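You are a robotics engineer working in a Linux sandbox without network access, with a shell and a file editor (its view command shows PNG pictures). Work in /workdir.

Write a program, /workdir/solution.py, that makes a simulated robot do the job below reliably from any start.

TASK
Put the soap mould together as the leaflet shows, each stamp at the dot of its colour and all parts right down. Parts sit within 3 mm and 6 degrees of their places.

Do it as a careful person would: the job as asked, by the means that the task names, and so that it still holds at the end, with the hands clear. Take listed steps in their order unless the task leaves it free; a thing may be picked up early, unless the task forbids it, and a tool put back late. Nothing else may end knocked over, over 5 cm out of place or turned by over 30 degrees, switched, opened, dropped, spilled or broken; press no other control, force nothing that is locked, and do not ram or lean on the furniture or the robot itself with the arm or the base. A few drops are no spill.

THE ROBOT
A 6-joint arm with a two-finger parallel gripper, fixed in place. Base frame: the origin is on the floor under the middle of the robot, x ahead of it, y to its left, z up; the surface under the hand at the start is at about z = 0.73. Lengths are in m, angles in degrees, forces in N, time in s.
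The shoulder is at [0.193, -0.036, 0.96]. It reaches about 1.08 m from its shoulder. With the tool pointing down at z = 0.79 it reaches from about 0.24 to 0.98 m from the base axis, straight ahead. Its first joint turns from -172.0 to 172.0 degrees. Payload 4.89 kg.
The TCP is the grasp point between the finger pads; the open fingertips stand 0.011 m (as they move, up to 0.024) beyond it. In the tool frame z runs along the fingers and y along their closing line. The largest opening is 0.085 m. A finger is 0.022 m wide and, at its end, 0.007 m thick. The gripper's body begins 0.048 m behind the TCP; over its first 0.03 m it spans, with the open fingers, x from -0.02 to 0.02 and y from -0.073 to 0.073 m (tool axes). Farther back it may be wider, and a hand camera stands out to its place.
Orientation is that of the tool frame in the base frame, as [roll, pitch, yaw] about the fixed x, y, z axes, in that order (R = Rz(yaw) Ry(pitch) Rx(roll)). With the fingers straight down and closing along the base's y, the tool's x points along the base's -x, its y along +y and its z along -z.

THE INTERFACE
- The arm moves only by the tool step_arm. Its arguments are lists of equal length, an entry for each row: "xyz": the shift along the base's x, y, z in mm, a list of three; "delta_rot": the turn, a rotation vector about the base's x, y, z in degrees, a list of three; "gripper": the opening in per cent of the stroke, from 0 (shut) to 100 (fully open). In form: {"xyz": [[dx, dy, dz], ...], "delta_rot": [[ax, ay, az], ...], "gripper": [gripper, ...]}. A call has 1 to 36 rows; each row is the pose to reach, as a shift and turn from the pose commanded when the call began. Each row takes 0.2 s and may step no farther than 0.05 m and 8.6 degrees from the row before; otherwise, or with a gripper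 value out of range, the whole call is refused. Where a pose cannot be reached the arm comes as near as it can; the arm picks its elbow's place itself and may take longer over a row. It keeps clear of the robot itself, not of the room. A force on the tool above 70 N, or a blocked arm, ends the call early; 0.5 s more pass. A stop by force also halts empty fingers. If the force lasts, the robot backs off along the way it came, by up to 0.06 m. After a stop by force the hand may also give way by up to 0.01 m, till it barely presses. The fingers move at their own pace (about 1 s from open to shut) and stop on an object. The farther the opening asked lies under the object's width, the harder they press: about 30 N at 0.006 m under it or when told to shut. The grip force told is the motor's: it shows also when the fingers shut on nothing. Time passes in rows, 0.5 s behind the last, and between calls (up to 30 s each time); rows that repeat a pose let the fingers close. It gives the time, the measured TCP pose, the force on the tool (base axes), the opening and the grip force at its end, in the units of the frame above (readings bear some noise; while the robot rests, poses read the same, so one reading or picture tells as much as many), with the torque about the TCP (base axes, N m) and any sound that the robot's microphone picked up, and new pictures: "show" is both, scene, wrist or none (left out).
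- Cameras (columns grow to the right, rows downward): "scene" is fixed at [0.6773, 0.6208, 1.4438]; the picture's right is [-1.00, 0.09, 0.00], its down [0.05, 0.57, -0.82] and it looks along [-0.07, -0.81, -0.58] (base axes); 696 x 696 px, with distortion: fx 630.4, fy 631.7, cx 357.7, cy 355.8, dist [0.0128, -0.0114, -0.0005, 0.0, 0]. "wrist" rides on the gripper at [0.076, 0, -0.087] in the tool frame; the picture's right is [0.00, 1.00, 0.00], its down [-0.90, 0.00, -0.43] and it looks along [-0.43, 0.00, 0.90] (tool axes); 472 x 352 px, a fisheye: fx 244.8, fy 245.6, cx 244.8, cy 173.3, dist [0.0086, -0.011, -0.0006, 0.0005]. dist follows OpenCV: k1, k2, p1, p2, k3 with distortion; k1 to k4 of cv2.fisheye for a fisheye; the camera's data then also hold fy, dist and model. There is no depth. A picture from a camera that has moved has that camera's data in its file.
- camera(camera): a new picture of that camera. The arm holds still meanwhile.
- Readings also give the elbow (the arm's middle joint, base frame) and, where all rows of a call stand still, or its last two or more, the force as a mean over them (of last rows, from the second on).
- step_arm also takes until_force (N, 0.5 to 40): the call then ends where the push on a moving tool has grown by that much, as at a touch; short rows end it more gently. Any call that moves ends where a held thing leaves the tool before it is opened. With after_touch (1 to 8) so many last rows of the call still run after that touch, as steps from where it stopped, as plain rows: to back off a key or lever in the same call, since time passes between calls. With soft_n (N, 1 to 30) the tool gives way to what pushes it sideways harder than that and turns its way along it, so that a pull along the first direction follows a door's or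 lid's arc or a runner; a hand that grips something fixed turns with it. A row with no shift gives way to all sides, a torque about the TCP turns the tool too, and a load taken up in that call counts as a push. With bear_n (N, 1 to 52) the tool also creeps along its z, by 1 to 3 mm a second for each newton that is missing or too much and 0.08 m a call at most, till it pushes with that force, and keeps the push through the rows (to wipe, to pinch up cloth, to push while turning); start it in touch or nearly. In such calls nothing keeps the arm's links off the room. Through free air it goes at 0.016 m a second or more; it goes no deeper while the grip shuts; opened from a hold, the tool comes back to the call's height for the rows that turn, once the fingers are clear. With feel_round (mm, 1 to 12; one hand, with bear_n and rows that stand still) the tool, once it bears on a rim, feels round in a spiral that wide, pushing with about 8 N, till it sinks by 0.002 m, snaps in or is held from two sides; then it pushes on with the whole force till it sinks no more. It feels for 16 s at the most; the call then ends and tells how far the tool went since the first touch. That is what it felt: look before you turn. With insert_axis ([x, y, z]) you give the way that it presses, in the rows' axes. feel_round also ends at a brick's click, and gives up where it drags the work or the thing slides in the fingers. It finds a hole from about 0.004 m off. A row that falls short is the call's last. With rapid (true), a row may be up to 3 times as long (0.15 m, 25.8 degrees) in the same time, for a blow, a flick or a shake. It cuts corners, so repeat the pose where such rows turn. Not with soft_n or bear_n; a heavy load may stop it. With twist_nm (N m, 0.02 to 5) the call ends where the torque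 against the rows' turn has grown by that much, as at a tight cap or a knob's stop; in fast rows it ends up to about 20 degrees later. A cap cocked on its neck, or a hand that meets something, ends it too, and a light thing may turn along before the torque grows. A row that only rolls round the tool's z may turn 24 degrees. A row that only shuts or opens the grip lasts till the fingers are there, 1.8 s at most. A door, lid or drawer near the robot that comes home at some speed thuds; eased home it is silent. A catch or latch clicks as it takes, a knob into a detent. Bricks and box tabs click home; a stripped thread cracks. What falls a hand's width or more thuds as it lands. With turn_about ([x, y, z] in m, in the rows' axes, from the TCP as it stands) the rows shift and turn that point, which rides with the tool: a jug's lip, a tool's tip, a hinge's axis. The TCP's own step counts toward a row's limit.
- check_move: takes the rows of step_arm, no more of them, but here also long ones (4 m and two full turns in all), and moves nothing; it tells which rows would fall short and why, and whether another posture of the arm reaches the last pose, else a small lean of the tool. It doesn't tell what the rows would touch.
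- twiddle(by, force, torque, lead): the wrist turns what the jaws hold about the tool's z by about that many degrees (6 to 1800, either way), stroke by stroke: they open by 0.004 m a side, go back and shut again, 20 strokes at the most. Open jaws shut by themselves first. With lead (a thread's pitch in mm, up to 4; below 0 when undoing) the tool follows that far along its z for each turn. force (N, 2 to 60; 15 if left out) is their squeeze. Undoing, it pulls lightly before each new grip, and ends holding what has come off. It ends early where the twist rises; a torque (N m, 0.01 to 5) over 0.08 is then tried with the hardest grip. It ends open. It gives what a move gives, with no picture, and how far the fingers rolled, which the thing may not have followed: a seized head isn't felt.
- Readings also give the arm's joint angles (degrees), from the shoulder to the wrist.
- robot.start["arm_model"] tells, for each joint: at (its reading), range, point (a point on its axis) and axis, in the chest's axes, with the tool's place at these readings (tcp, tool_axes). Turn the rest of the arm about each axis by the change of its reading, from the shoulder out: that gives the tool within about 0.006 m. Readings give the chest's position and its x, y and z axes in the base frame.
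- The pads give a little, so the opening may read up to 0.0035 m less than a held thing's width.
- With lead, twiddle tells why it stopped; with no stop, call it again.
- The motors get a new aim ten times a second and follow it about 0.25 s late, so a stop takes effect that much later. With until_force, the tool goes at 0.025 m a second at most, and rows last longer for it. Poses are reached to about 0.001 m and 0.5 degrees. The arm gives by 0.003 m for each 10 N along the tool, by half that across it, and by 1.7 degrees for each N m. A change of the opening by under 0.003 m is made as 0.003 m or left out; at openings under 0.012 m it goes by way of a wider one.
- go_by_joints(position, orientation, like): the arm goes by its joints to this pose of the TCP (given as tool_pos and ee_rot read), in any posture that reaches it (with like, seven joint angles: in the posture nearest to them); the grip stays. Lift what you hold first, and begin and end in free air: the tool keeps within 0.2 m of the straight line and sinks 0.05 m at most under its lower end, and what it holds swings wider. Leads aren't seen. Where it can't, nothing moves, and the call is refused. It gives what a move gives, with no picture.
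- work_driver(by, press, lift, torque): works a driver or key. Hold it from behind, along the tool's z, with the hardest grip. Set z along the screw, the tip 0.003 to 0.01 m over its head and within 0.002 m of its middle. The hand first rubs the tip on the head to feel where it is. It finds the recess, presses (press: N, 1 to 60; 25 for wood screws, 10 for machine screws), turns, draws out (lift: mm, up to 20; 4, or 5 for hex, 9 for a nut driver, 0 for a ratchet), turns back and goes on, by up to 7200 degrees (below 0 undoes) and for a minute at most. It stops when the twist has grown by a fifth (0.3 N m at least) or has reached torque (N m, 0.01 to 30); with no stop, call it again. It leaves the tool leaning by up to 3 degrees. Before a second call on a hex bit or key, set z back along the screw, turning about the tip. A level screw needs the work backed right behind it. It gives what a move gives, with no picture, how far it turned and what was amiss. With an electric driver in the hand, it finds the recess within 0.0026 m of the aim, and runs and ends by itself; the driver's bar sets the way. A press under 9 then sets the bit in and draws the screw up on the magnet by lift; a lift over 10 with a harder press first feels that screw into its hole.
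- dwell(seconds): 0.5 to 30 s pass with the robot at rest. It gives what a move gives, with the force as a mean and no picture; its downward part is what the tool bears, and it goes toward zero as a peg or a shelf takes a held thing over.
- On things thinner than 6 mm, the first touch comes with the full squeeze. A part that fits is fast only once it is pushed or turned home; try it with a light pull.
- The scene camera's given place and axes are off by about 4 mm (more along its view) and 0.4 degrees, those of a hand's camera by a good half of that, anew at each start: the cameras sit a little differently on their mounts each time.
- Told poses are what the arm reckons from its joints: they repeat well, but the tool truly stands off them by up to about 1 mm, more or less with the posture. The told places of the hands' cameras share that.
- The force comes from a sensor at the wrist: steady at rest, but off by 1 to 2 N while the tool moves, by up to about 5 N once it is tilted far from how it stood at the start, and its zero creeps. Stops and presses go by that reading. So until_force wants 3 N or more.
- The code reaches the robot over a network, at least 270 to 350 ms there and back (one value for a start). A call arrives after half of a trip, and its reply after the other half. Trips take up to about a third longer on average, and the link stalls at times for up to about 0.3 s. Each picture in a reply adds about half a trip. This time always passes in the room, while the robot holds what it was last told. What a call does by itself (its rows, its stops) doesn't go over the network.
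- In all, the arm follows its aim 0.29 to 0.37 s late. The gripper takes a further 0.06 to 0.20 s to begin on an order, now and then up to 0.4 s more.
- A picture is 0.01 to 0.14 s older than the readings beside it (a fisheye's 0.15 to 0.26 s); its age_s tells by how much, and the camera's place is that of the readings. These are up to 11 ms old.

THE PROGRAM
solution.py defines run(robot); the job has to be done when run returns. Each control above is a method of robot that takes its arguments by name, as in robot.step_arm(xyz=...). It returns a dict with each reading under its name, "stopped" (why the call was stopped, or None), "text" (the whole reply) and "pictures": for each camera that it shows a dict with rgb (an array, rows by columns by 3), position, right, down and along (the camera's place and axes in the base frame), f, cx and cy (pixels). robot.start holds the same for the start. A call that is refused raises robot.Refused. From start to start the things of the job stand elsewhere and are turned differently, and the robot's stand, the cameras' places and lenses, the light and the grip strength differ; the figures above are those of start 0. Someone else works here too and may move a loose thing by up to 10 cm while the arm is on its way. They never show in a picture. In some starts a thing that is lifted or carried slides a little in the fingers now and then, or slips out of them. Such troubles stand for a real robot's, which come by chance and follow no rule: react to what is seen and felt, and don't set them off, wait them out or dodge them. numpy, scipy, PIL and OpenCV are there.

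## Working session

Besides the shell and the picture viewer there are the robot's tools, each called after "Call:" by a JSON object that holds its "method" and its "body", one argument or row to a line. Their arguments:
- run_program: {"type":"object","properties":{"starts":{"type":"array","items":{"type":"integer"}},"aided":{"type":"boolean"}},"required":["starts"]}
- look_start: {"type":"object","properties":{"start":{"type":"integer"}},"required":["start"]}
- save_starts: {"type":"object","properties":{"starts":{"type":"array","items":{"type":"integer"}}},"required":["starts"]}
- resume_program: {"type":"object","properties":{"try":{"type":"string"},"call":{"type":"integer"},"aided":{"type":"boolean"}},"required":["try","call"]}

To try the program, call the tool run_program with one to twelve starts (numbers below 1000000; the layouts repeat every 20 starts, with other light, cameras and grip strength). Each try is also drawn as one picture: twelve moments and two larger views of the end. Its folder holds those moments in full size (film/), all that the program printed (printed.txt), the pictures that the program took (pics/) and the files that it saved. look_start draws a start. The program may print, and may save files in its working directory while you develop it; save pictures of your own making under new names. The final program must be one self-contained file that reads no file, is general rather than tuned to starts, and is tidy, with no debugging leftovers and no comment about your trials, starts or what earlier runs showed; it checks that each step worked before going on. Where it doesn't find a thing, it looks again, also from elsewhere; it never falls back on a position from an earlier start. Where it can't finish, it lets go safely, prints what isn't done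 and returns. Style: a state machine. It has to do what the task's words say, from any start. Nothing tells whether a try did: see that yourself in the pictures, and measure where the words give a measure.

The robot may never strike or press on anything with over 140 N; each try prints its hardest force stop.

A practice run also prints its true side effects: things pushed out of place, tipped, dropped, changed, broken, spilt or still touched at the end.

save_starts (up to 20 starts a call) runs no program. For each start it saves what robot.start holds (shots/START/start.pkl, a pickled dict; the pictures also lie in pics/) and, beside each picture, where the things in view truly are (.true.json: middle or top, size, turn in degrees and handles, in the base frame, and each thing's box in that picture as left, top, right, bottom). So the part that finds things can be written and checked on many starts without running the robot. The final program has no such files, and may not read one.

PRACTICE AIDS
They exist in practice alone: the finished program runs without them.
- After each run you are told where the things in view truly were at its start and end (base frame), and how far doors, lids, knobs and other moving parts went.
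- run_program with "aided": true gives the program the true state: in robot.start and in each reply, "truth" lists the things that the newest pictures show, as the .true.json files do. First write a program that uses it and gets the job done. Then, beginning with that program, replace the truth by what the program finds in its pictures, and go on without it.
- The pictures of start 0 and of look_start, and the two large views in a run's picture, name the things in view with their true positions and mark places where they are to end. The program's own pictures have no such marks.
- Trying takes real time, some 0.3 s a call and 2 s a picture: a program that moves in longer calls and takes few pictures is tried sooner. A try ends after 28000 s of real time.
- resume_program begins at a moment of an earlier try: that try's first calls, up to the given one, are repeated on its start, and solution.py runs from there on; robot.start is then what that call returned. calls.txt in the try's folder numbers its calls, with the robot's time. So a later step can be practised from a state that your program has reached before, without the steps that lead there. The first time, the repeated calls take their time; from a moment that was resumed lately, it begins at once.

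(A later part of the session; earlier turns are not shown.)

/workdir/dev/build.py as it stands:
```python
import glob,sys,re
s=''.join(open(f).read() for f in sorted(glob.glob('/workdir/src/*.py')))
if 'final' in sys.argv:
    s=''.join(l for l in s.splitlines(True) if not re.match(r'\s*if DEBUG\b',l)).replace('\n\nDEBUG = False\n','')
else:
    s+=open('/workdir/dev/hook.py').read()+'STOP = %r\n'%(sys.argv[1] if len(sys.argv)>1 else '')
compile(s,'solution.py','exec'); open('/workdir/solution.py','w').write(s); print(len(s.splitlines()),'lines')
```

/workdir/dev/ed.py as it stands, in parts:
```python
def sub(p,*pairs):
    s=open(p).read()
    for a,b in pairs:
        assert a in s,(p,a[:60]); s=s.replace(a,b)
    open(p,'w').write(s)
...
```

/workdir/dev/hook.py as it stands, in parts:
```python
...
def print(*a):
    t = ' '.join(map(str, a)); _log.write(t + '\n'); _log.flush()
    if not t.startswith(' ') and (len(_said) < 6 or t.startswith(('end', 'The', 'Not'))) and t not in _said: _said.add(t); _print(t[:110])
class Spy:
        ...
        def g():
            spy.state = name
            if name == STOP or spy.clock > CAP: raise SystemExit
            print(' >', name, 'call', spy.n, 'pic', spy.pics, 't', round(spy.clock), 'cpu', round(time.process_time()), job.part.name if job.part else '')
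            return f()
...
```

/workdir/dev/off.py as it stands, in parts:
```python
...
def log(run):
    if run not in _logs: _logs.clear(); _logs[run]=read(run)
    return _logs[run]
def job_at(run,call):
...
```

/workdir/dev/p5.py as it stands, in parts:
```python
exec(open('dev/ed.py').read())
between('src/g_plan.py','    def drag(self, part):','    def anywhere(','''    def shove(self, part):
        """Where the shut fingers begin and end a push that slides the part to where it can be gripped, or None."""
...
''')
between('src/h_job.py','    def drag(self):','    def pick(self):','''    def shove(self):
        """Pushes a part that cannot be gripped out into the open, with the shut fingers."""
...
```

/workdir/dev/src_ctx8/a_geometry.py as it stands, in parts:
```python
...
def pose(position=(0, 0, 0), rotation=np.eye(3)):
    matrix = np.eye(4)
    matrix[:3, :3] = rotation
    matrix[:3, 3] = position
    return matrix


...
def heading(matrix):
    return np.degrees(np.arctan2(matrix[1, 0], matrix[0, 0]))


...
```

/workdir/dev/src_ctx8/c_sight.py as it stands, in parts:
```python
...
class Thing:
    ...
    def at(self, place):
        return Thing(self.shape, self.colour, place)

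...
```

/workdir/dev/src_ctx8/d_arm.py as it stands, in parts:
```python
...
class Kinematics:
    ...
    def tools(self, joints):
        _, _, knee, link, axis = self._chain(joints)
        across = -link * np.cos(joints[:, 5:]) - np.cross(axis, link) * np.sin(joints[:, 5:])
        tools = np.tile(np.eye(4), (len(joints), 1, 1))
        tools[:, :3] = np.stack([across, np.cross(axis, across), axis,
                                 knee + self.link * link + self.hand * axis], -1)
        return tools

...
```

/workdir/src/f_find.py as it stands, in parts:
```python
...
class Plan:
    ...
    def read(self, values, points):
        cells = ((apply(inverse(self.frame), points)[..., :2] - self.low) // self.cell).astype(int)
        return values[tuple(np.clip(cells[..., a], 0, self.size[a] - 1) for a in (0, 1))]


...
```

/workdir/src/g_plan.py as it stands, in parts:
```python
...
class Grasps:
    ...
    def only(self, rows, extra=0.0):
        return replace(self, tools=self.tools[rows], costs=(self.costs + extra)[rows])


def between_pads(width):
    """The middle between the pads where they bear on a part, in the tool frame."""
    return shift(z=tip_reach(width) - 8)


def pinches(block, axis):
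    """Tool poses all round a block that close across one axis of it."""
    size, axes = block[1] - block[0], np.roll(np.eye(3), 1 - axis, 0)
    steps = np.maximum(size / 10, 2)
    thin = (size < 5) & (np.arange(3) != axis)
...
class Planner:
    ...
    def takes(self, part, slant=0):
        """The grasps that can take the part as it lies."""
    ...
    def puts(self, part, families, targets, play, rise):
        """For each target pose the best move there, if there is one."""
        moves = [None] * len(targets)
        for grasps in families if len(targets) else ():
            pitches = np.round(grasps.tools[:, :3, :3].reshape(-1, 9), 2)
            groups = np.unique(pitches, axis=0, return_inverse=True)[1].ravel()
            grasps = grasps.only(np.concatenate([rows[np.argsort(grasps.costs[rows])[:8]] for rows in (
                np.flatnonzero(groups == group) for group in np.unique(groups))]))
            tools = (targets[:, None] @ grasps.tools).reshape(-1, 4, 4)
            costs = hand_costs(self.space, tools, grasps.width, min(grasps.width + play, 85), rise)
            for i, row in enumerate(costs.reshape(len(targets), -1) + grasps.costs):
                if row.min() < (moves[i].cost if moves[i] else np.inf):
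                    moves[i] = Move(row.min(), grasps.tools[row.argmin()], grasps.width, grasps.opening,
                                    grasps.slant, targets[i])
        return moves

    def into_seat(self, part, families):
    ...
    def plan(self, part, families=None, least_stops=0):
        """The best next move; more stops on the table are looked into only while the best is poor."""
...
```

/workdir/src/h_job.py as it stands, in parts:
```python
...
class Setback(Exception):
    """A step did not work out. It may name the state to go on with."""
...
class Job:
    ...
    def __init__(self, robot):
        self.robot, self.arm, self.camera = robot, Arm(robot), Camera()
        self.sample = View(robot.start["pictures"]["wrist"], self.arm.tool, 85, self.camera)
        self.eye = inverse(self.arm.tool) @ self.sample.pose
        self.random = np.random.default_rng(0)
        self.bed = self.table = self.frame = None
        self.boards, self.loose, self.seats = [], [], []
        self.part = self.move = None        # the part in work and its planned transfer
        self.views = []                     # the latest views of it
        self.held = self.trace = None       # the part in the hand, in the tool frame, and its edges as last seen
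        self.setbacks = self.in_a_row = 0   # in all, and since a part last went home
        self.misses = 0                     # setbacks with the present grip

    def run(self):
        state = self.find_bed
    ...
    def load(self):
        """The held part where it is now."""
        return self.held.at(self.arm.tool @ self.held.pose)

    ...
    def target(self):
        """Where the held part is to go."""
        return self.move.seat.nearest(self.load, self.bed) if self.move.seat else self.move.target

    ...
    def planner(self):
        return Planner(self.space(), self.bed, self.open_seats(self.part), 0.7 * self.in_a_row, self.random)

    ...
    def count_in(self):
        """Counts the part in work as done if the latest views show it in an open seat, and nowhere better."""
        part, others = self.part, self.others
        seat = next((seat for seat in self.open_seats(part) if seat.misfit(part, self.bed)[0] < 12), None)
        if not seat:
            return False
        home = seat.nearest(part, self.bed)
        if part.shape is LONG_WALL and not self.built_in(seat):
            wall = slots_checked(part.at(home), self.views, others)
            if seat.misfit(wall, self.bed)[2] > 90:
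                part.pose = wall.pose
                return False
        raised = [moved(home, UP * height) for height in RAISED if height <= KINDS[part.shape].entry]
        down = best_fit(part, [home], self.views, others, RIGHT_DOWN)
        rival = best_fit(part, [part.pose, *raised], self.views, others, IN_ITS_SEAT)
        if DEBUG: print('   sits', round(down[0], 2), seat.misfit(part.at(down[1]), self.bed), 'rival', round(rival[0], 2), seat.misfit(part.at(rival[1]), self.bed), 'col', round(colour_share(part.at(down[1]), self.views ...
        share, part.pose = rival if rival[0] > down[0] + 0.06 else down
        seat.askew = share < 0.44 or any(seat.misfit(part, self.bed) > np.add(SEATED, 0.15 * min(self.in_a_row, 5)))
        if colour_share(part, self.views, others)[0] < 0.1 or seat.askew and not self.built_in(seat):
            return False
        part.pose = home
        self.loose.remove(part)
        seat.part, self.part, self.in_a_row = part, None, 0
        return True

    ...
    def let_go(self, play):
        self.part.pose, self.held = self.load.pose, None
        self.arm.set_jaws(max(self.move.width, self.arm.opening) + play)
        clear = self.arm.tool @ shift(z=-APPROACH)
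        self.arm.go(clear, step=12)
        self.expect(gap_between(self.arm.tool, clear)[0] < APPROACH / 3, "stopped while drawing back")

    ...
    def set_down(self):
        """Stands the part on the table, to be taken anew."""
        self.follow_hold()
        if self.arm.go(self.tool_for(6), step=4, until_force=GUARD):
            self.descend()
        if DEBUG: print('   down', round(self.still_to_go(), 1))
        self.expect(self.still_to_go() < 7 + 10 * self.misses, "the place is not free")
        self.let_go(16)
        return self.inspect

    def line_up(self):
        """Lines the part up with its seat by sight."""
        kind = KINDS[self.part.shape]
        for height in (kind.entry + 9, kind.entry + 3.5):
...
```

```bash
cd /workdir; cat > dev/t_63.py <<'EOF'
exec(open('dev/off.py').read())
run='016_start63'; L=log(run)
for n in (279,301,325,421):
    job=job_at(run,n); p=job.part; pl=job.planner()
    print(n,L[n+1][3]['state'],p.pose.round(2)[:3].ravel(),heading(p.pose))
    fam=pl.takes(p); print([(g.width,g.opening,len(g.costs),g.costs.min().round(1)) for g in fam])
    m=pl.into_seat(p,fam); print('direct',m and (m.cost,m.grasp[:3].round(1).ravel(),m.width))
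    m=pl.plan(p); print('plan',m.cost,m.seat,m.grasp[:3].round(1).ravel(),m.width,m.target[:3].round(2).ravel())
    if not m.seat:
        q=p.at(m.target); m=pl.into_seat(q,pl.takes(q)); print('later',m.cost,m.grasp[:3].round(1).ravel(),m.width)
EOF
python3 dev/t_63.py
```

```text
279 pick [  -1.     -0.06   -0.    391.17    0.06   -1.     -0.   -438.2    -0.     -0.      1.    742.61] 176.40080966332832
[(np.float64(54.0), np.float64(70.0), 872, np.float64(0.4)), (np.float64(54.0), np.float64(60.0), 368, np.float64(4.1)), (np.float64(42.0), np.float64(58.0), 840, np.float64(0.4)), (np.float64(42.0), np.float64(48.0), 336, np.float64(4.1))]
direct None
plan 5.728589850599314 None [-1.   0.   0.  -0.   0.   1.   0.   0.  -0.   0.  -1.  25.7] 54.0 [   0.97   -0.26    0.    291.33    0.26    0.97    0.   -579.83    0.      0.      1.    730.  ]
later 2.2386036702082515 [-1.   0.   0.  -0.   0.   1.   0.   0.  -0.   0.  -1.  27.7] 54.0
301 inspect [   0.97   -0.26    0.01  290.27    0.26    0.97    0.   -580.3    -0.01   -0.      1.    730.5 ] 15.100000000000009
[(np.float64(54.0), np.float64(70.0), 840, np.float64(0.5)), (np.float64(54.0), np.float64(60.0), 352, np.float64(3.5)), (np.float64(42.0), np.float64(58.0), 324, np.float64(0.5)), (np.float64(42.0), np.float64(48.0), 105, np.float64(3.6))]
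direct (np.float64(2.2387726520606495), array([-1. ,  0. ,  0. , -0. ,  0. ,  1. ,  0. ,  0. , -0. ,  0. , -1. , 27.7]), np.float64(54.0))
plan 2.2387726520606495 Seat(step=0, shape=<__main__.Shape object at 0x7f20efa72990>, colour='pink', place=array([[ 1.,  0.,  0., 72.],
       [ 0.,  1.,  0.,  0.],
       [ 0.,  0.,  1., 17.],
       [ 0.,  0.,  0.,  1.]]), part=None, doubts=0, askew=False) [-1.   0.   0.  -0.   0.   1.   0.   0.  -0.   0.  -1.  27.7] 54.0 [   0.71   -0.71   -0.    682.89    0.71    0.71   -0.   -376.4     0.      0.      1.    747.  ]
325 inspect [   0.96   -0.27    0.    291.14    0.27    0.96   -0.01 -579.91   -0.      0.01    1.    729.44] 15.400000000000013
[(np.float64(54.0), np.float64(70.0), 774, np.float64(0.7)), (np.float64(54.0), np.float64(60.0), 380, np.float64(4.0)), (np.float64(42.0), np.float64(58.0), 319, np.float64(0.6)), (np.float64(42.0), np.float64(48.0), 99, np.float64(3.8))]
direct (np.float64(2.2398806359263808), array([-1. ,  0. ,  0. , -0. ,  0. ,  1. ,  0. ,  0. , -0. ,  0. , -1. , 27.7]), np.float64(54.0))
plan 2.2398806359263808 Seat(step=0, shape=<__main__.Shape object at 0x7f20efa72990>, colour='pink', place=array([[ 1.,  0.,  0., 72.],
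       [ 0.,  1.,  0.,  0.],
       [ 0.,  0.,  1., 17.],
       [ 0.,  0.,  0.,  1.]]), part=None, doubts=0, askew=False) [-1.   0.   0.  -0.   0.   1.   0.   0.  -0.   0.  -1.  27.7] 54.0 [   0.71   -0.71   -0.    682.89    0.71    0.71   -0.   -376.4     0.      0.      1.    747.  ]
421 inspect [   0.97   -0.26    0.    291.75    0.26    0.97   -0.01 -580.23   -0.      0.01    1.    731.72] 14.901674449996456
[(np.float64(54.0), np.float64(70.0), 944, np.float64(0.4)), (np.float64(54.0), np.float64(60.0), 398, np.float64(3.5)), (np.float64(42.0), np.float64(58.0), 379, np.float64(0.4)), (np.float64(42.0), np.float64(48.0), 92, np.float64(3.4))]
direct (np.float64(13.828131129155663), array([-0.5,  0. , -0.9, 17.7,  0. ,  1. ,  0. ,  0. ,  0.9,  0. , -0.5, 25.5]), np.float64(54.0))
plan 5.727320929875134 None [ 0.   1.   0.   0.   1.   0.  -0.   0.  -0.   0.  -1.  27.7] 42.0 [   0.97   -0.26    0.    291.33    0.26    0.97    0.   -579.83    0.      0.      1.    730.  ]
later 2.2386036702082515 [-1.   0.   0.  -0.   0.   1.   0.   0.  -0.   0.  -1.  27.7] 54.0
```

```bash
cd /workdir; cat > dev/p6.py <<'EOF'
exec(open('dev/ed.py').read())
sub('src/g_plan.py',
('''            pitches = np.round(grasps.tools[:, :3, :3].reshape(-1, 9), 2)
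            groups = np.unique(pitches, axis=0, return_inverse=True)[1].ravel()
            grasps = grasps.only(np.concatenate([rows[np.argsort(grasps.costs[rows])[:8]] for rows in (
                np.flatnonzero(groups == group) for group in np.unique(groups))]))
''','''            grasps = grasps.shortlist()
'''),
('''costs=(self.costs + extra)[rows])
''','''costs=(self.costs + extra)[rows])

    def shortlist(self):
        """For each direction of the hand the best few, and the best of each shallower depth."""
        ranked, kept = self.only(np.argsort(self.costs)), []
        groups = np.unique(ranked.tools[:, :3, :3].reshape(-1, 9).round(2), axis=0, return_inverse=True)[1].ravel()
        depths = np.round(np.sum(ranked.tools[:, :3, 3] * ranked.tools[:, :3, 2], 1) / 1.5)
        for rows in (np.flatnonzero(groups == group) for group in np.unique(groups)):
            levels, firsts = np.unique(depths[rows], return_index=True)
            kept += [*rows[:7], *rows[firsts[levels < depths[rows[0]]][-4:]]]
        return ranked.only(np.unique(kept))
'''))
sub('src/h_job.py',
('''        self.misses = 0                     # setbacks with the present grip
''','''        self.misses = 0                     # setbacks with the present grip
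        self.stops = 0                      # stops on the table since a part last went home
'''),
('seat.part, self.part, self.in_a_row = part, None, 0','seat.part, self.part, self.in_a_row, self.stops = part, None, 0, 0'),
('''        self.let_go(16)
        return self.inspect
''','''        self.let_go(16)
        self.stops += 1
        if self.stops > 4:
            raise Setback(f"the {self.part.name} is still not ready for its seat", then=self.inspect)
        return self.inspect
'''))
EOF
python3 dev/p6.py; python3 dev/t_63.py | grep -E "^(direct|plan)" | cut -c1-100; cat dev/t_plan.py; grep -c "TABLE" runs/01[56]_start*/log.txt
```

```text
direct (np.float64(2.2553924842844824), array([ 1. ,  0. ,  0. , -0. ,  0. , -1. ,  0. ,  0. ,  0. ,
plan 2.2553924842844824 Seat(step=0, shape=<__main__.Shape object at 0x7f45b1466990>, colour='pink',
direct (np.float64(2.2244070716976734), array([ 1. ,  0. ,  0. , -0. ,  0. , -1. ,  0. ,  0. ,  0. ,
plan 2.2244070716976734 Seat(step=0, shape=<__main__.Shape object at 0x7f45b1466990>, colour='pink',
direct (np.float64(2.225519284365507), array([ 1. ,  0. ,  0. , -0. ,  0. , -1. ,  0. ,  0. ,  0. , 
plan 2.225519284365507 Seat(step=0, shape=<__main__.Shape object at 0x7f45b1466990>, colour='pink', 
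direct (np.float64(2.2128606144024676), array([-1. ,  0. ,  0. , -0. ,  0. ,  1. ,  0. ,  0. , -0. ,
plan 2.2128606144024676 Seat(step=0, shape=<__main__.Shape object at 0x7f45b1466990>, colour='pink',
exec(open('/workdir/dev/data.py').read())
import json
def world(s):
    st=pickle.load(open(f'/workdir/shots/{s}/start.pkl','rb')); model=Kinematics(st)
    T=json.load(open(glob.glob(f'/workdir/shots/{s}/pics/*scene*.true.json')[0]))['things']; things=[]
    for t in T:
        n=t['name']; c=np.array(t['centre'])*1000
        if 'board' in n or 'tray' in n:
            sh=STAMP_BOARD if c[1]+c[0]<350 else WALL_BOARD
            things.append(Thing(sh,'board',shift(c[0],c[1],730)@turn('z',t['yaw']))); continue
        try: k=kind_of(n)
        except Exception: continue
        sh,col=SH[k]; R=np.eye(4)
        if t['tilt']>40: R=turn('x',t['tilt']*SIGN.get(s,1)) if k=='long' else turn('y',90)
        things.append(Thing(sh,col or n.split()[0],shift(*c)@turn('z',t['yaw'])@R@shift(*-sh.centre)))
        if k!='bed':
            g=lowest(things[-1].pose[None],sh.solids)[0]-730
            if g<0: things[-1].pose=moved(things[-1].pose,-UP*g)
    bed=things[0]; frame=max((bed.pose@h for h in HALF_TURNS),key=lambda p:p[:2,1]@p[:2,3])
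    tb=Table.__new__(Table); Plan.__init__(tb,frame,1800,1200,6); L=apply(inverse(shift(*frame[:3,3])@turn('z',-135+(180 if frame[0,0]>0 else 0))),tb.points)
    tall=L[...,1]>200; top=(abs(L[...,0])<580)&(L[...,1]>-225)
    tb.inside=ndimage.distance_transform_edt(top&~tall)*6; tb.room=ndimage.distance_transform_edt(~tall)*6
    return model,tb,bed,things
SIGN={}
def staged(s,shape):
    model,tb,bed,things=world(s); seats=leaflet(STAMP_COLOURS); step=min(x.step for x in seats if x.shape is shape)
    done=[x for x in seats if x.step<step]; gone={x.shape for x in done}
    things=[t for t in things if t.shape not in gone]+[Thing(x.shape,x.colour,bed.pose@x.place) for x in done]
    return model,tb,bed,things,[x for x in seats if x.step==step]
def lean(P): return round(np.degrees(np.arccos(np.clip(-P[2,2],-1,1))))
def test(s,shape,whim=0):
    model,tb,bed,things,seats=staged(s,shape)
    for p in [t for t in things if t.shape is shape]:
        t0=time.time(); pl=Planner(Space(model,tb,[t for t in things if t is not p]),bed,seats,whim,np.random.default_rng(0)); m=pl.first_move(p)
        if m and m.cost<5: continue
        print(s,p.name,p.centre.round(),'up',p.pose[2,:3].round(1),*(['NONE takes',[len(g.costs) for g in pl.takes(p)]] if not m else [round(m.cost,1),'seat' if m.seat else 'TABLE',lean(p.pose@m.grasp),lean(m.target@m.grasp),'grasp at',m.grasp[:3,3].round(),'w',m.width,'slant',m.slant,'to',m.target[2,:3].round()]),'%.1fs'%(time.time()-t0))
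if __name__=='__main__':
    for s in map(int,sys.argv[1:]):
        for sh in (LONG_WALL,SHORT_WALL,YOKE): test(s,sh)
runs/015_start31/log.txt:1
runs/015_start32/log.txt:4
runs/015_start33/log.txt:0
runs/015_start35/log.txt:3
runs/015_start37/log.txt:3
runs/015_start38/log.txt:2
runs/015_start39/log.txt:16
runs/015_start43/log.txt:3
runs/015_start46/log.txt:0
runs/015_start49/log.txt:3
runs/016_start51/log.txt:2
runs/016_start52/log.txt:0
runs/016_start53/log.txt:3
runs/016_start55/log.txt:5
runs/016_start57/log.txt:4
runs/016_start58/log.txt:3
runs/016_start59/log.txt:6
runs/016_start63/log.txt:16
runs/016_start66/log.txt:4
runs/016_start69/log.txt:7
```

```bash
cd /workdir; python3 dev/build.py; (timeout 550 python3 dev/fake.py 0 > /tmp/fake.txt 2>&1 &) ; timeout 560 python3 dev/t_plan.py 3 6 9 12 17 18 19; tail -5 /tmp/fake.txt
```

```text
2274 lines
3 short wall [ 976. -297.  736.] up [-1.  0.  0.] 16.5 TABLE 15 15 grasp at [-24.  25.  20.] w 40.0 slant 0 to [-1.  0.  0.] 39.7s
3 yoke [ 905. -401.  746.] up [0. 0. 1.] 7.2 TABLE 15 15 grasp at [ 0. 35. 43.] w 12.0 slant 0 to [0. 0. 1.] 2.7s
6 long wall [1050.   10.  745.] up [ 0.   1.  -0.1] 31.1 TABLE 45 46 grasp at [43. 21. 21.] w 45.0 slant -8 to [0. 1. 0.] 6.3s
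6 short wall [1006. -263.  736.] up [-1.  0.  0.] 18.8 TABLE 45 45 grasp at [-20.  29.  20.] w 40.0 slant 0 to [0. 1. 0.] 33.2s
6 yoke [ 895. -366.  746.] up [0. 0. 1.] 13.4 TABLE 28 28 grasp at [ 7. 34. 43.] w 12.0 slant 24 to [0. 0. 1.] 3.5s
9 yoke [ 936. -311.  736.] up [-1.  0.  0.] 19.3 TABLE 30 60 grasp at [-23.   3.  27.] w 10.0 slant 0 to [0. 1. 0.] 26.4s
12 long wall [1015. -138.  745.] up [ 0.   1.  -0.1] 12.6 TABLE 45 45 grasp at [16. 16. 22.] w 45.0 slant 0 to [1. 0. 0.] 1.3s
12 short wall [ 828. -385.  742.] up [-1.  0.  0.] 14.1 TABLE 0 0 grasp at [-16.   0.  20.] w 65.0 slant 0 to [-1.  0.  0.] 11.2s
17 short wall [ 712. -269.  736.] up [-1.  0.  0.] 15.0 TABLE 0 0 grasp at [-18.   0.  16.] w 65.0 slant 0 to [-1.  0.  0.] 10.3s
17 yoke [ 761. -391.  746.] up [0. 0. 1.] 5.8 TABLE 15 15 grasp at [ 0. 16. 43.] w 12.0 slant 0 to [0. 0. 1.] 2.9s
18 long wall [1073.   15.  760.] up [0. 0. 1.] 9.8 TABLE 24 24 grasp at [-0. -7. 50.] w 16.0 slant -24 to [0. 0. 1.] 0.7s
18 short wall [1056. -266.  750.] up [0. 0. 1.] 7.4 TABLE 45 45 grasp at [  0. -37.  45.] w 12.0 slant 0 to [0. 0. 1.] 4.4s
19 yoke [1014. -239.  736.] up [-1.  0.  0.] NONE takes [] 0.3s
```

```bash
cd /workdir; cat /tmp/fake.txt | tail -5; python3 - <<'EOF'
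import pickle,glob,numpy as np
R={}
for f in glob.glob('shots/*/start.pkl'): R[int(f.split('/')[1])]=pickle.load(open(f,'rb'))
for f in glob.glob('runs/01[456]_start*/log0.pkl'): R[int(f.split('start')[1].split('/')[0])]=pickle.load(open(f,'rb'))
for s in sorted(R,key=lambda s:(s%20,s)): print(s,R[s]['joint angles'],R[s]['tool_pos'])
EOF
```

```text
pick: the fingers did not close on the pin
lift: the part does not come up (force)
The mould is put together.
end calls 1013 pics 388 t 1618 cpu 333 loose 0 setbacks 15 MB 273
0 [-105.3, -6.4, 0.0, 110.1, 103.6, 89.9, -105.2] [0.0755, -0.4532, 1.0478]
1 [-35.2, 5.2, 0.0, 103.6, 108.8, 90.0, -35.2] [0.554, -0.1841, 1.015]
2 [-26.1, 10.7, 0.0, 102.4, 113.1, 90.0, -26.1] [0.6034, -0.1173, 0.9819]
3 [-26.7, -9.7, 0.0, 111.6, 102.0, 90.1, -26.8] [0.4886, -0.0653, 1.0557]
43 [-26.7, -8.4, 0.0, 122.5, 114.1, 90.0, -26.7] [0.4738, -0.0581, 0.9782]
63 [-89.2, -5.9, 0.0, 106.0, 100.0, 90.0, -89.1] [0.2007, -0.4397, 1.072]
4 [-40.4, 10.2, 0.0, 91.8, 102.0, 90.0, -40.4] [0.5727, -0.2601, 1.0549]
5 [-63.0, -3.8, 0.0, 112.2, 108.4, 90.1, -63.1] [0.3804, -0.3345, 1.0184]
6 [-32.9, -5.1, 0.0, 118.1, 113.0, 90.0, -32.9] [0.4881, -0.1168, 0.9882]
46 [-15.4, 0.2, 0.0, 103.4, 103.6, 90.0, -15.4] [0.5606, 0.0013, 1.0507]
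66 [-60.3, 0.4, 0.0, 111.6, 112.0, 90.0, -60.3] [0.408, -0.3382, 0.9961]
7 [-61.4, 14.6, 0.0, 97.5, 112.1, 90.0, -61.4] [0.4508, -0.4362, 0.9821]
8 [-68.0, 10.2, 0.0, 88.4, 98.6, 90.0, -68.1] [0.3953, -0.4711, 1.0772]
9 [-9.6, 2.9, 0.0, 109.9, 112.7, 90.0, -9.6] [0.5582, 0.0513, 0.9909]
49 [-84.5, 2.2, 0.0, 101.4, 103.5, 89.9, -84.5] [0.2416, -0.4816, 1.0506]
69 [-65.4, -11.9, 0.0, 121.8, 109.9, 90.0, -65.4] [0.3403, -0.2905, 0.9998]
10 [-67.2, 11.7, 0.0, 91.6, 103.3, 90.0, -67.2] [0.4034, -0.4713, 1.0435]
11 [-14.1, 6.2, 0.0, 92.6, 98.8, 90.0, -14.1] [0.6099, 0.0001, 1.0807]
31 [-0.4, 3.9, 0.0, 96.4, 100.2, 90.0, -0.4] [0.5755, 0.1301, 1.0718]
51 [-0.8, 2.8, 0.0, 109.3, 112.1, 90.0, -0.8] [0.5457, 0.128, 0.9952]
12 [-64.2, -9.6, 0.0, 121.8, 112.2, 90.0, -64.1] [0.3513, -0.2949, 0.9889]
32 [-21.0, -8.9, 0.0, 117.1, 108.2, 90.0, -21.1] [0.4879, -0.0209, 1.0157]
52 [-112.8, -6.1, 0.0, 110.9, 104.8, 90.0, -112.8] [0.016, -0.452, 1.0403]
13 [-88.0, -4.7, 0.0, 110.8, 106.1, 90.0, -88.0] [0.2099, -0.4368, 1.0333]
33 [-18.4, 11.3, 0.0, 99.3, 110.6, 89.9, -18.4] [0.6241, -0.0463, 0.9968]
53 [-23.9, -0.4, 0.0, 100.6, 100.3, 89.9, -23.9] [0.5561, -0.0727, 1.0742]
14 [-17.9, -6.8, 0.0, 116.2, 109.5, 90.0, -17.9] [0.5004, -0.001, 1.0094]
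15 [-78.6, -8.9, 0.0, 122.3, 113.4, 90.0, -78.5] [0.2698, -0.3596, 0.9825]
35 [-33.5, 4.1, 0.0, 105.2, 109.4, 90.0, -33.6] [0.5512, -0.165, 1.0123]
55 [-93.6, 11.9, 0.0, 97.4, 109.4, 90.0, -93.6] [0.159, -0.565, 1.0039]
16 [-63.7, 9.9, 0.0, 94.3, 104.1, 90.1, -63.7] [0.4252, -0.4358, 1.0405]
17 [-59.2, -9.3, 0.0, 123.1, 113.7, 90.0, -59.2] [0.3749, -0.2659, 0.9795]
37 [-27.0, 2.4, 0.0, 109.4, 111.8, 89.9, -26.9] [0.5502, -0.0986, 0.9962]
57 [-97.0, -8.3, 0.0, 114.7, 106.4, 90.1, -97.1] [0.1421, -0.428, 1.0281]
18 [-93.0, -4.5, 0.0, 112.0, 107.5, 90.0, -93.0] [0.1704, -0.4468, 1.0235]
38 [-40.7, 0.7, 0.0, 105.1, 105.8, 90.0, -40.7] [0.513, -0.2126, 1.0363]
58 [-7.6, 2.6, 0.0, 109.4, 112.1, 90.0, -7.6] [0.5562, 0.0689, 0.9954]
19 [-14.9, -5.0, 0.0, 103.7, 98.6, 89.9, -14.9] [0.5298, 0.0141, 1.0821]
39 [-50.0, 4.5, 0.0, 106.7, 111.2, 90.0, -50.1] [0.4831, -0.2962, 0.9999]
59 [-16.1, -0.5, 0.0, 100.8, 100.3, 90.0, -16.1] [0.5603, -0.0051, 1.0725]
```

```bash
cd /workdir; ls fake; grep -v "^ " fake/*/log.txt 2>/dev/null| cut -c1-120 | head -30; grep -v "^ " fake/log.txt 2>/dev/null| cut -c1-120 | head -30; cat dev/fake.py | head -90
```

```text
0
1
fake/0/log.txt:pick: the fingers did not close on the pin
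fake/0/log.txt:pick: the fingers did not close on the pin
fake/0/log.txt:pick: the fingers did not close on the pin
fake/0/log.txt:pick: the fingers did not close on the pin
fake/0/log.txt:pick: the fingers did not close on the pin
fake/0/log.txt:pick: the fingers did not close on the pin
fake/0/log.txt:pick: the fingers did not close on the pin
fake/0/log.txt:pick: the fingers did not close on the pin
fake/0/log.txt:pick: the fingers did not close on the pin
fake/0/log.txt:pick: the fingers did not close on the pin
fake/0/log.txt:pick: the fingers did not close on the pin
fake/0/log.txt:pick: the fingers did not close on the pin
fake/0/log.txt:lift: the part does not come up (force)
fake/0/log.txt:lift: the part does not come up (force)
fake/0/log.txt:lift: the part does not come up (force)
fake/0/log.txt:The mould is put together.
fake/0/log.txt:end calls 1013 pics 388 t 1618 cpu 333 loose 0 setbacks 15 MB 273
fake/1/log.txt:FAKE drop [ 926.64 -296.29  752.5 ] [ 0.  0. -1.]
fake/1/log.txt:carry: the long wall slipped out of the fingers
fake/1/log.txt:insert: the bed is not where it was
fake/1/log.txt:insert: the bed is not where it was
fake/1/log.txt:refind_bed: the bed is not seen clearly
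fake/1/log.txt:FAKE drop [ 640.37 -547.46  738.4 ] [0. 1. 0.]
fake/1/log.txt:carry: the pin slipped out of the fingers
fake/1/log.txt:pick: the fingers did not close on the pin
fake/1/log.txt:pick: the fingers did not close on the pin
fake/1/log.txt:pick: the fingers did not close on the pin
fake/1/log.txt:pick: the fingers did not close on the pin
fake/1/log.txt:pick: the fingers did not close on the pin
fake/1/log.txt:pick: the fingers did not close on the pin
"""Kinematic stand-in for the robot (dev only): python3 dev/fake.py LAYOUT [drop=N] [move=N] [stop=state]"""
import sys,os,pickle,time
opt=dict(a.split('=') for a in sys.argv[2:]); L=int(sys.argv[1])
os.makedirs(f'/workdir/fake/{L}',exist_ok=True); os.chdir(f'/workdir/fake/{L}')
import glob
for f in sorted(glob.glob('/workdir/src/*.py'))+['/workdir/dev/hook.py']: exec(compile(open(f).read(),f,'exec'))
STOP=opt.get('stop','')
RGB=dict(bed=(140,100,75),wood=(170,125,80),board=(165,175,148),yellow=(235,200,70),green=(70,130,85),purple=(150,110,190),pink=(245,160,178),white=(215,208,192),red=(170,55,48))
BYNAME={k.name:s for s,k in KINDS.items()}
class Fake:
    class Refused(Exception): pass
    def __init__(s):
        s.start=pickle.load(open(f'/workdir/shots/{L}/start.pkl','rb')); s.a=Arm(s); s.tool=s.a.tool.copy(); s.op=85.; s.clock=0; s.held=None; s.lifts=0; s.rng=np.random.default_rng(int(opt.get('seed',1)))
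        p=s.p=s.start['pictures']['wrist']; v=View(p,s.tool,85,Camera()); s.eye=inverse(s.tool)@v.pose
        u=(np.indices((472,352)).T-v.middle)/v.focus; d=np.linalg.norm(u,axis=-1); th=d.copy()
        for _ in range(5): th=d/np.polyval(v.bend,th**2)
        s.rays=np.dstack([unit(u)*np.sin(th)[...,None],np.cos(th)]); s.v=v
        s.things=[Thing(BYNAME[n],c,P) for n,c,P,_ in pickle.load(open('/workdir/dev/layouts.pkl','rb'))[L]]; s.frame=s.things[0].pose.copy()
    def camera(s,camera):
        C=s.tool@s.eye; R=s.rays@C[:3,:3].T; o=C[:3,3]; t=(730-o[2])/np.minimum(R[...,2],-1e-3); q=apply(inverse(s.frame),o+R*t[...,None])
        im=np.where(((abs(q[...,0])<600)&(q[...,1]>-250)&(q[...,1]<260))[...,None],(125.,128,128),(215,205,188)); depth=t
        for th in s.things+[Thing(Shape(finger_boxes(s.op)[:4]),'k',s.tool)]:
            m=np.zeros(t.shape,'u1'); s.v.told=C; s.v.paint(m,th); rr,cc=np.nonzero(cv2.dilate(m,disc(4)))
            if not len(rr): continue
            e=apply(inverse(th.pose),o); d=R[rr,cc]@th.pose[:3,:3]; d[abs(d)<1e-9]=1e-9
            for k,b in enumerate(th.shape.solids if th.shape is PIN else th.shape.boxes):
                lo,hi=(b[0]-e)/d,(b[1]-e)/d; n=np.minimum(lo,hi); a=n.max(1); z=np.maximum(lo,hi).min(1); ax=n.argmax(1); N=np.eye(3)[ax]
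                if th.shape is PIN:
                    A=(d[:,:2]**2).sum(1); B=d[:,:2]@e[:2]; D=B*B-A*(e[:2]@e[:2]-b[1,0]**2); sq=np.sqrt(abs(D)); t0=(-B-sq)/A
                    a=np.maximum(t0,n[:,2]); z=np.where(D>0,np.minimum((sq-B)/A,np.maximum(lo,hi)[:,2]),-1); N=np.where((t0>n[:,2])[:,None],(.7,.7,0),(0,0,1))
                ok=(a<z)&(a>0)&(a<depth[rr,cc]); P=e+d[ok]*a[ok,None]; col=np.tile(np.float32((200,205,215) if th.shape is PIN and k==0 else RGB.get(th.colour,(25,25,25))),(ok.sum(),1))
                if th.shape is BED:
                    for x,c in zip(POCKETS,STAMP_COLOURS): col[np.hypot(P[:,0]-x,P[:,1]+55)<7]=RGB[c]
                    col[np.hypot(abs(P[:,0])-124,abs(P[:,1])-36)<3.5]*=.3; col[P[:,2]<17.1]*=.8
                if th.shape is LONG_WALL: col[np.hypot(abs(P[:,0])-124,P[:,1])<3.5]*=.3; col[(abs(P[:,2]-2.7)<.4)]*=.6
                Nw=abs(N[ok]@th.pose[:3,:3].T); im[rr[ok],cc[ok]]=col*(Nw@(.5,.62,1)/Nw.sum(1))[:,None]; depth[rr[ok],cc[ok]]=a[ok]
        im=cv2.GaussianBlur(im,(0,0),.8)+s.rng.normal(0,1,im.shape); s.clock+=.35
        return dict(pictures=dict(wrist=dict(s.p,rgb=im.clip(0,255).astype('u1'),position=o/1000,right=C[:3,0],down=C[:3,1],along=C[:3,2])))
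    def rest(s,th,rot):
        oth=[t for t in s.things if t is not th]
        for k in range(300):
            c=th.centre+s.rng.normal(0,10+k/3,3); P=shift(*c)@turn('z',s.rng.uniform(0,360))@rot@shift(*-th.shape.centre); P=moved(P,UP*(860-lowest(P[None],th.shape.solids)[0]))
            while (g:=support_gap(th.at(P),oth))>.05: P=moved(P,-UP*g)
            z=lowest(P[None],th.shape.solids)[0]; q=apply(inverse(s.frame),c)
            if z<730.5 and abs(q[0])<560 and abs(q[1])<200: break
        th.pose=P
    def step_arm(s,xyz,delta_rot,gripper,until_force=None,**k):
        until_force=until_force or k.get('bear_n'); T0=s.tool.copy(); stopped=None; assert 1<=len(xyz)<=36
        for d,r,g in zip(xyz,delta_rot,gripper):
            T=pose(T0[:3,3]+d,Rotation.from_rotvec(r,degrees=True).as_matrix()@T0[:3,:3]); ds,an=gap_between(T,s.tool)
            assert ds<=50 and an<=8.6,(ds,an)
            if not s.a.model.reaches(T): print('FAKE unreachable',T[:3,3])
            s.clock+=max(.2,ds/25 if until_force else 0)
            oth=[t for t in s.things if not(s.held and t is s.held[0])]
            for t in straight(s.tool,T,.5 if until_force else 10):
                if s.held and s.held[0].shape is PIN:
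                    if (t@s.held[1])[2,3]<738.3 and t[2,3]<s.tool[2,3] and (t@s.held[1])[2,2]>.9: stopped='force'; break
                elif s.held:
                    gp=[support_gap(s.held[0].at(x@s.held[1]),oth) for x in (t,s.tool)]
                    if gp[0]<min(gp[1]-.01,-.4): stopped='force'; break
                if not s.held and Space(None,None,oth).gaps(t[None],hand_boxes(s.op))[0]<-1 and t[2,3]<s.tool[2,3]: stopped='force'; print('FAKE hand touch'); break
                s.tool=t
                if s.held: s.held[0].pose=t@s.held[1]
            w=g*.85
            if s.held and w>s.op: s.held=None
            if not s.held and w<s.op:
                for th in oth:
                    P=apply(inverse(s.tool)@th.pose,np.vstack([th.shape.surface(th.shape.solids,0,2)[0]])); P=P[(abs(P[:,0])<11)&(P[:,2]<tip_reach(w+8))&(P[:,2]>-20)&(abs(P[:,1])<s.op/2)]
                    if len(P) and np.ptp(P[:,1])>w: s.op=np.ptp(P[:,1]); s.held=(th,inverse(s.tool)@th.pose); s.lifts+=1; s.t0=s.clock
            if not s.held: s.op=w
            if s.held and str(s.lifts) in opt.get('drop','').split(',') and s.clock>s.t0+5:
                th=s.held[0]; s.held=None; s.op=w; stopped='dropped'; R=[ON_Y] if th.shape is PIN else [ON_X] if th.shape is DIVIDER else [STAND,FLIPPED,ON_Y if th.shape is LONG_WALL else ON_X][:2 if th.shape is STAMP else 3]
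                s.rest(th,R[s.rng.integers(len(R))]); print('FAKE drop',th.centre,th.pose[2,:3])
            if stopped: break
        s.clock+=.8
        return dict(stopped=stopped,clock=s.clock,tool_pos=s.tool[:3,3]/1000,ee_rot=Rotation.from_matrix(s.tool[:3,:3]).as_euler('xyz',degrees=True),ft_force=[0,0,0],moment=[0,0,0],opening=s.op/1000,gripper_force=0)
run(Fake())
```

```bash
cd /workdir; python3 dev/build.py; tail -3 solution.py | cut -c1-100; df -h /workdir | tail -1
```

```text
2274 lines
CAP = 2700
STATES = 'find_bed calibrate survey choose inspect shove pick lift carry set_down line_up insert ver
STOP = ''
/dev/vda        252G  5.3G   76G   7% /
```

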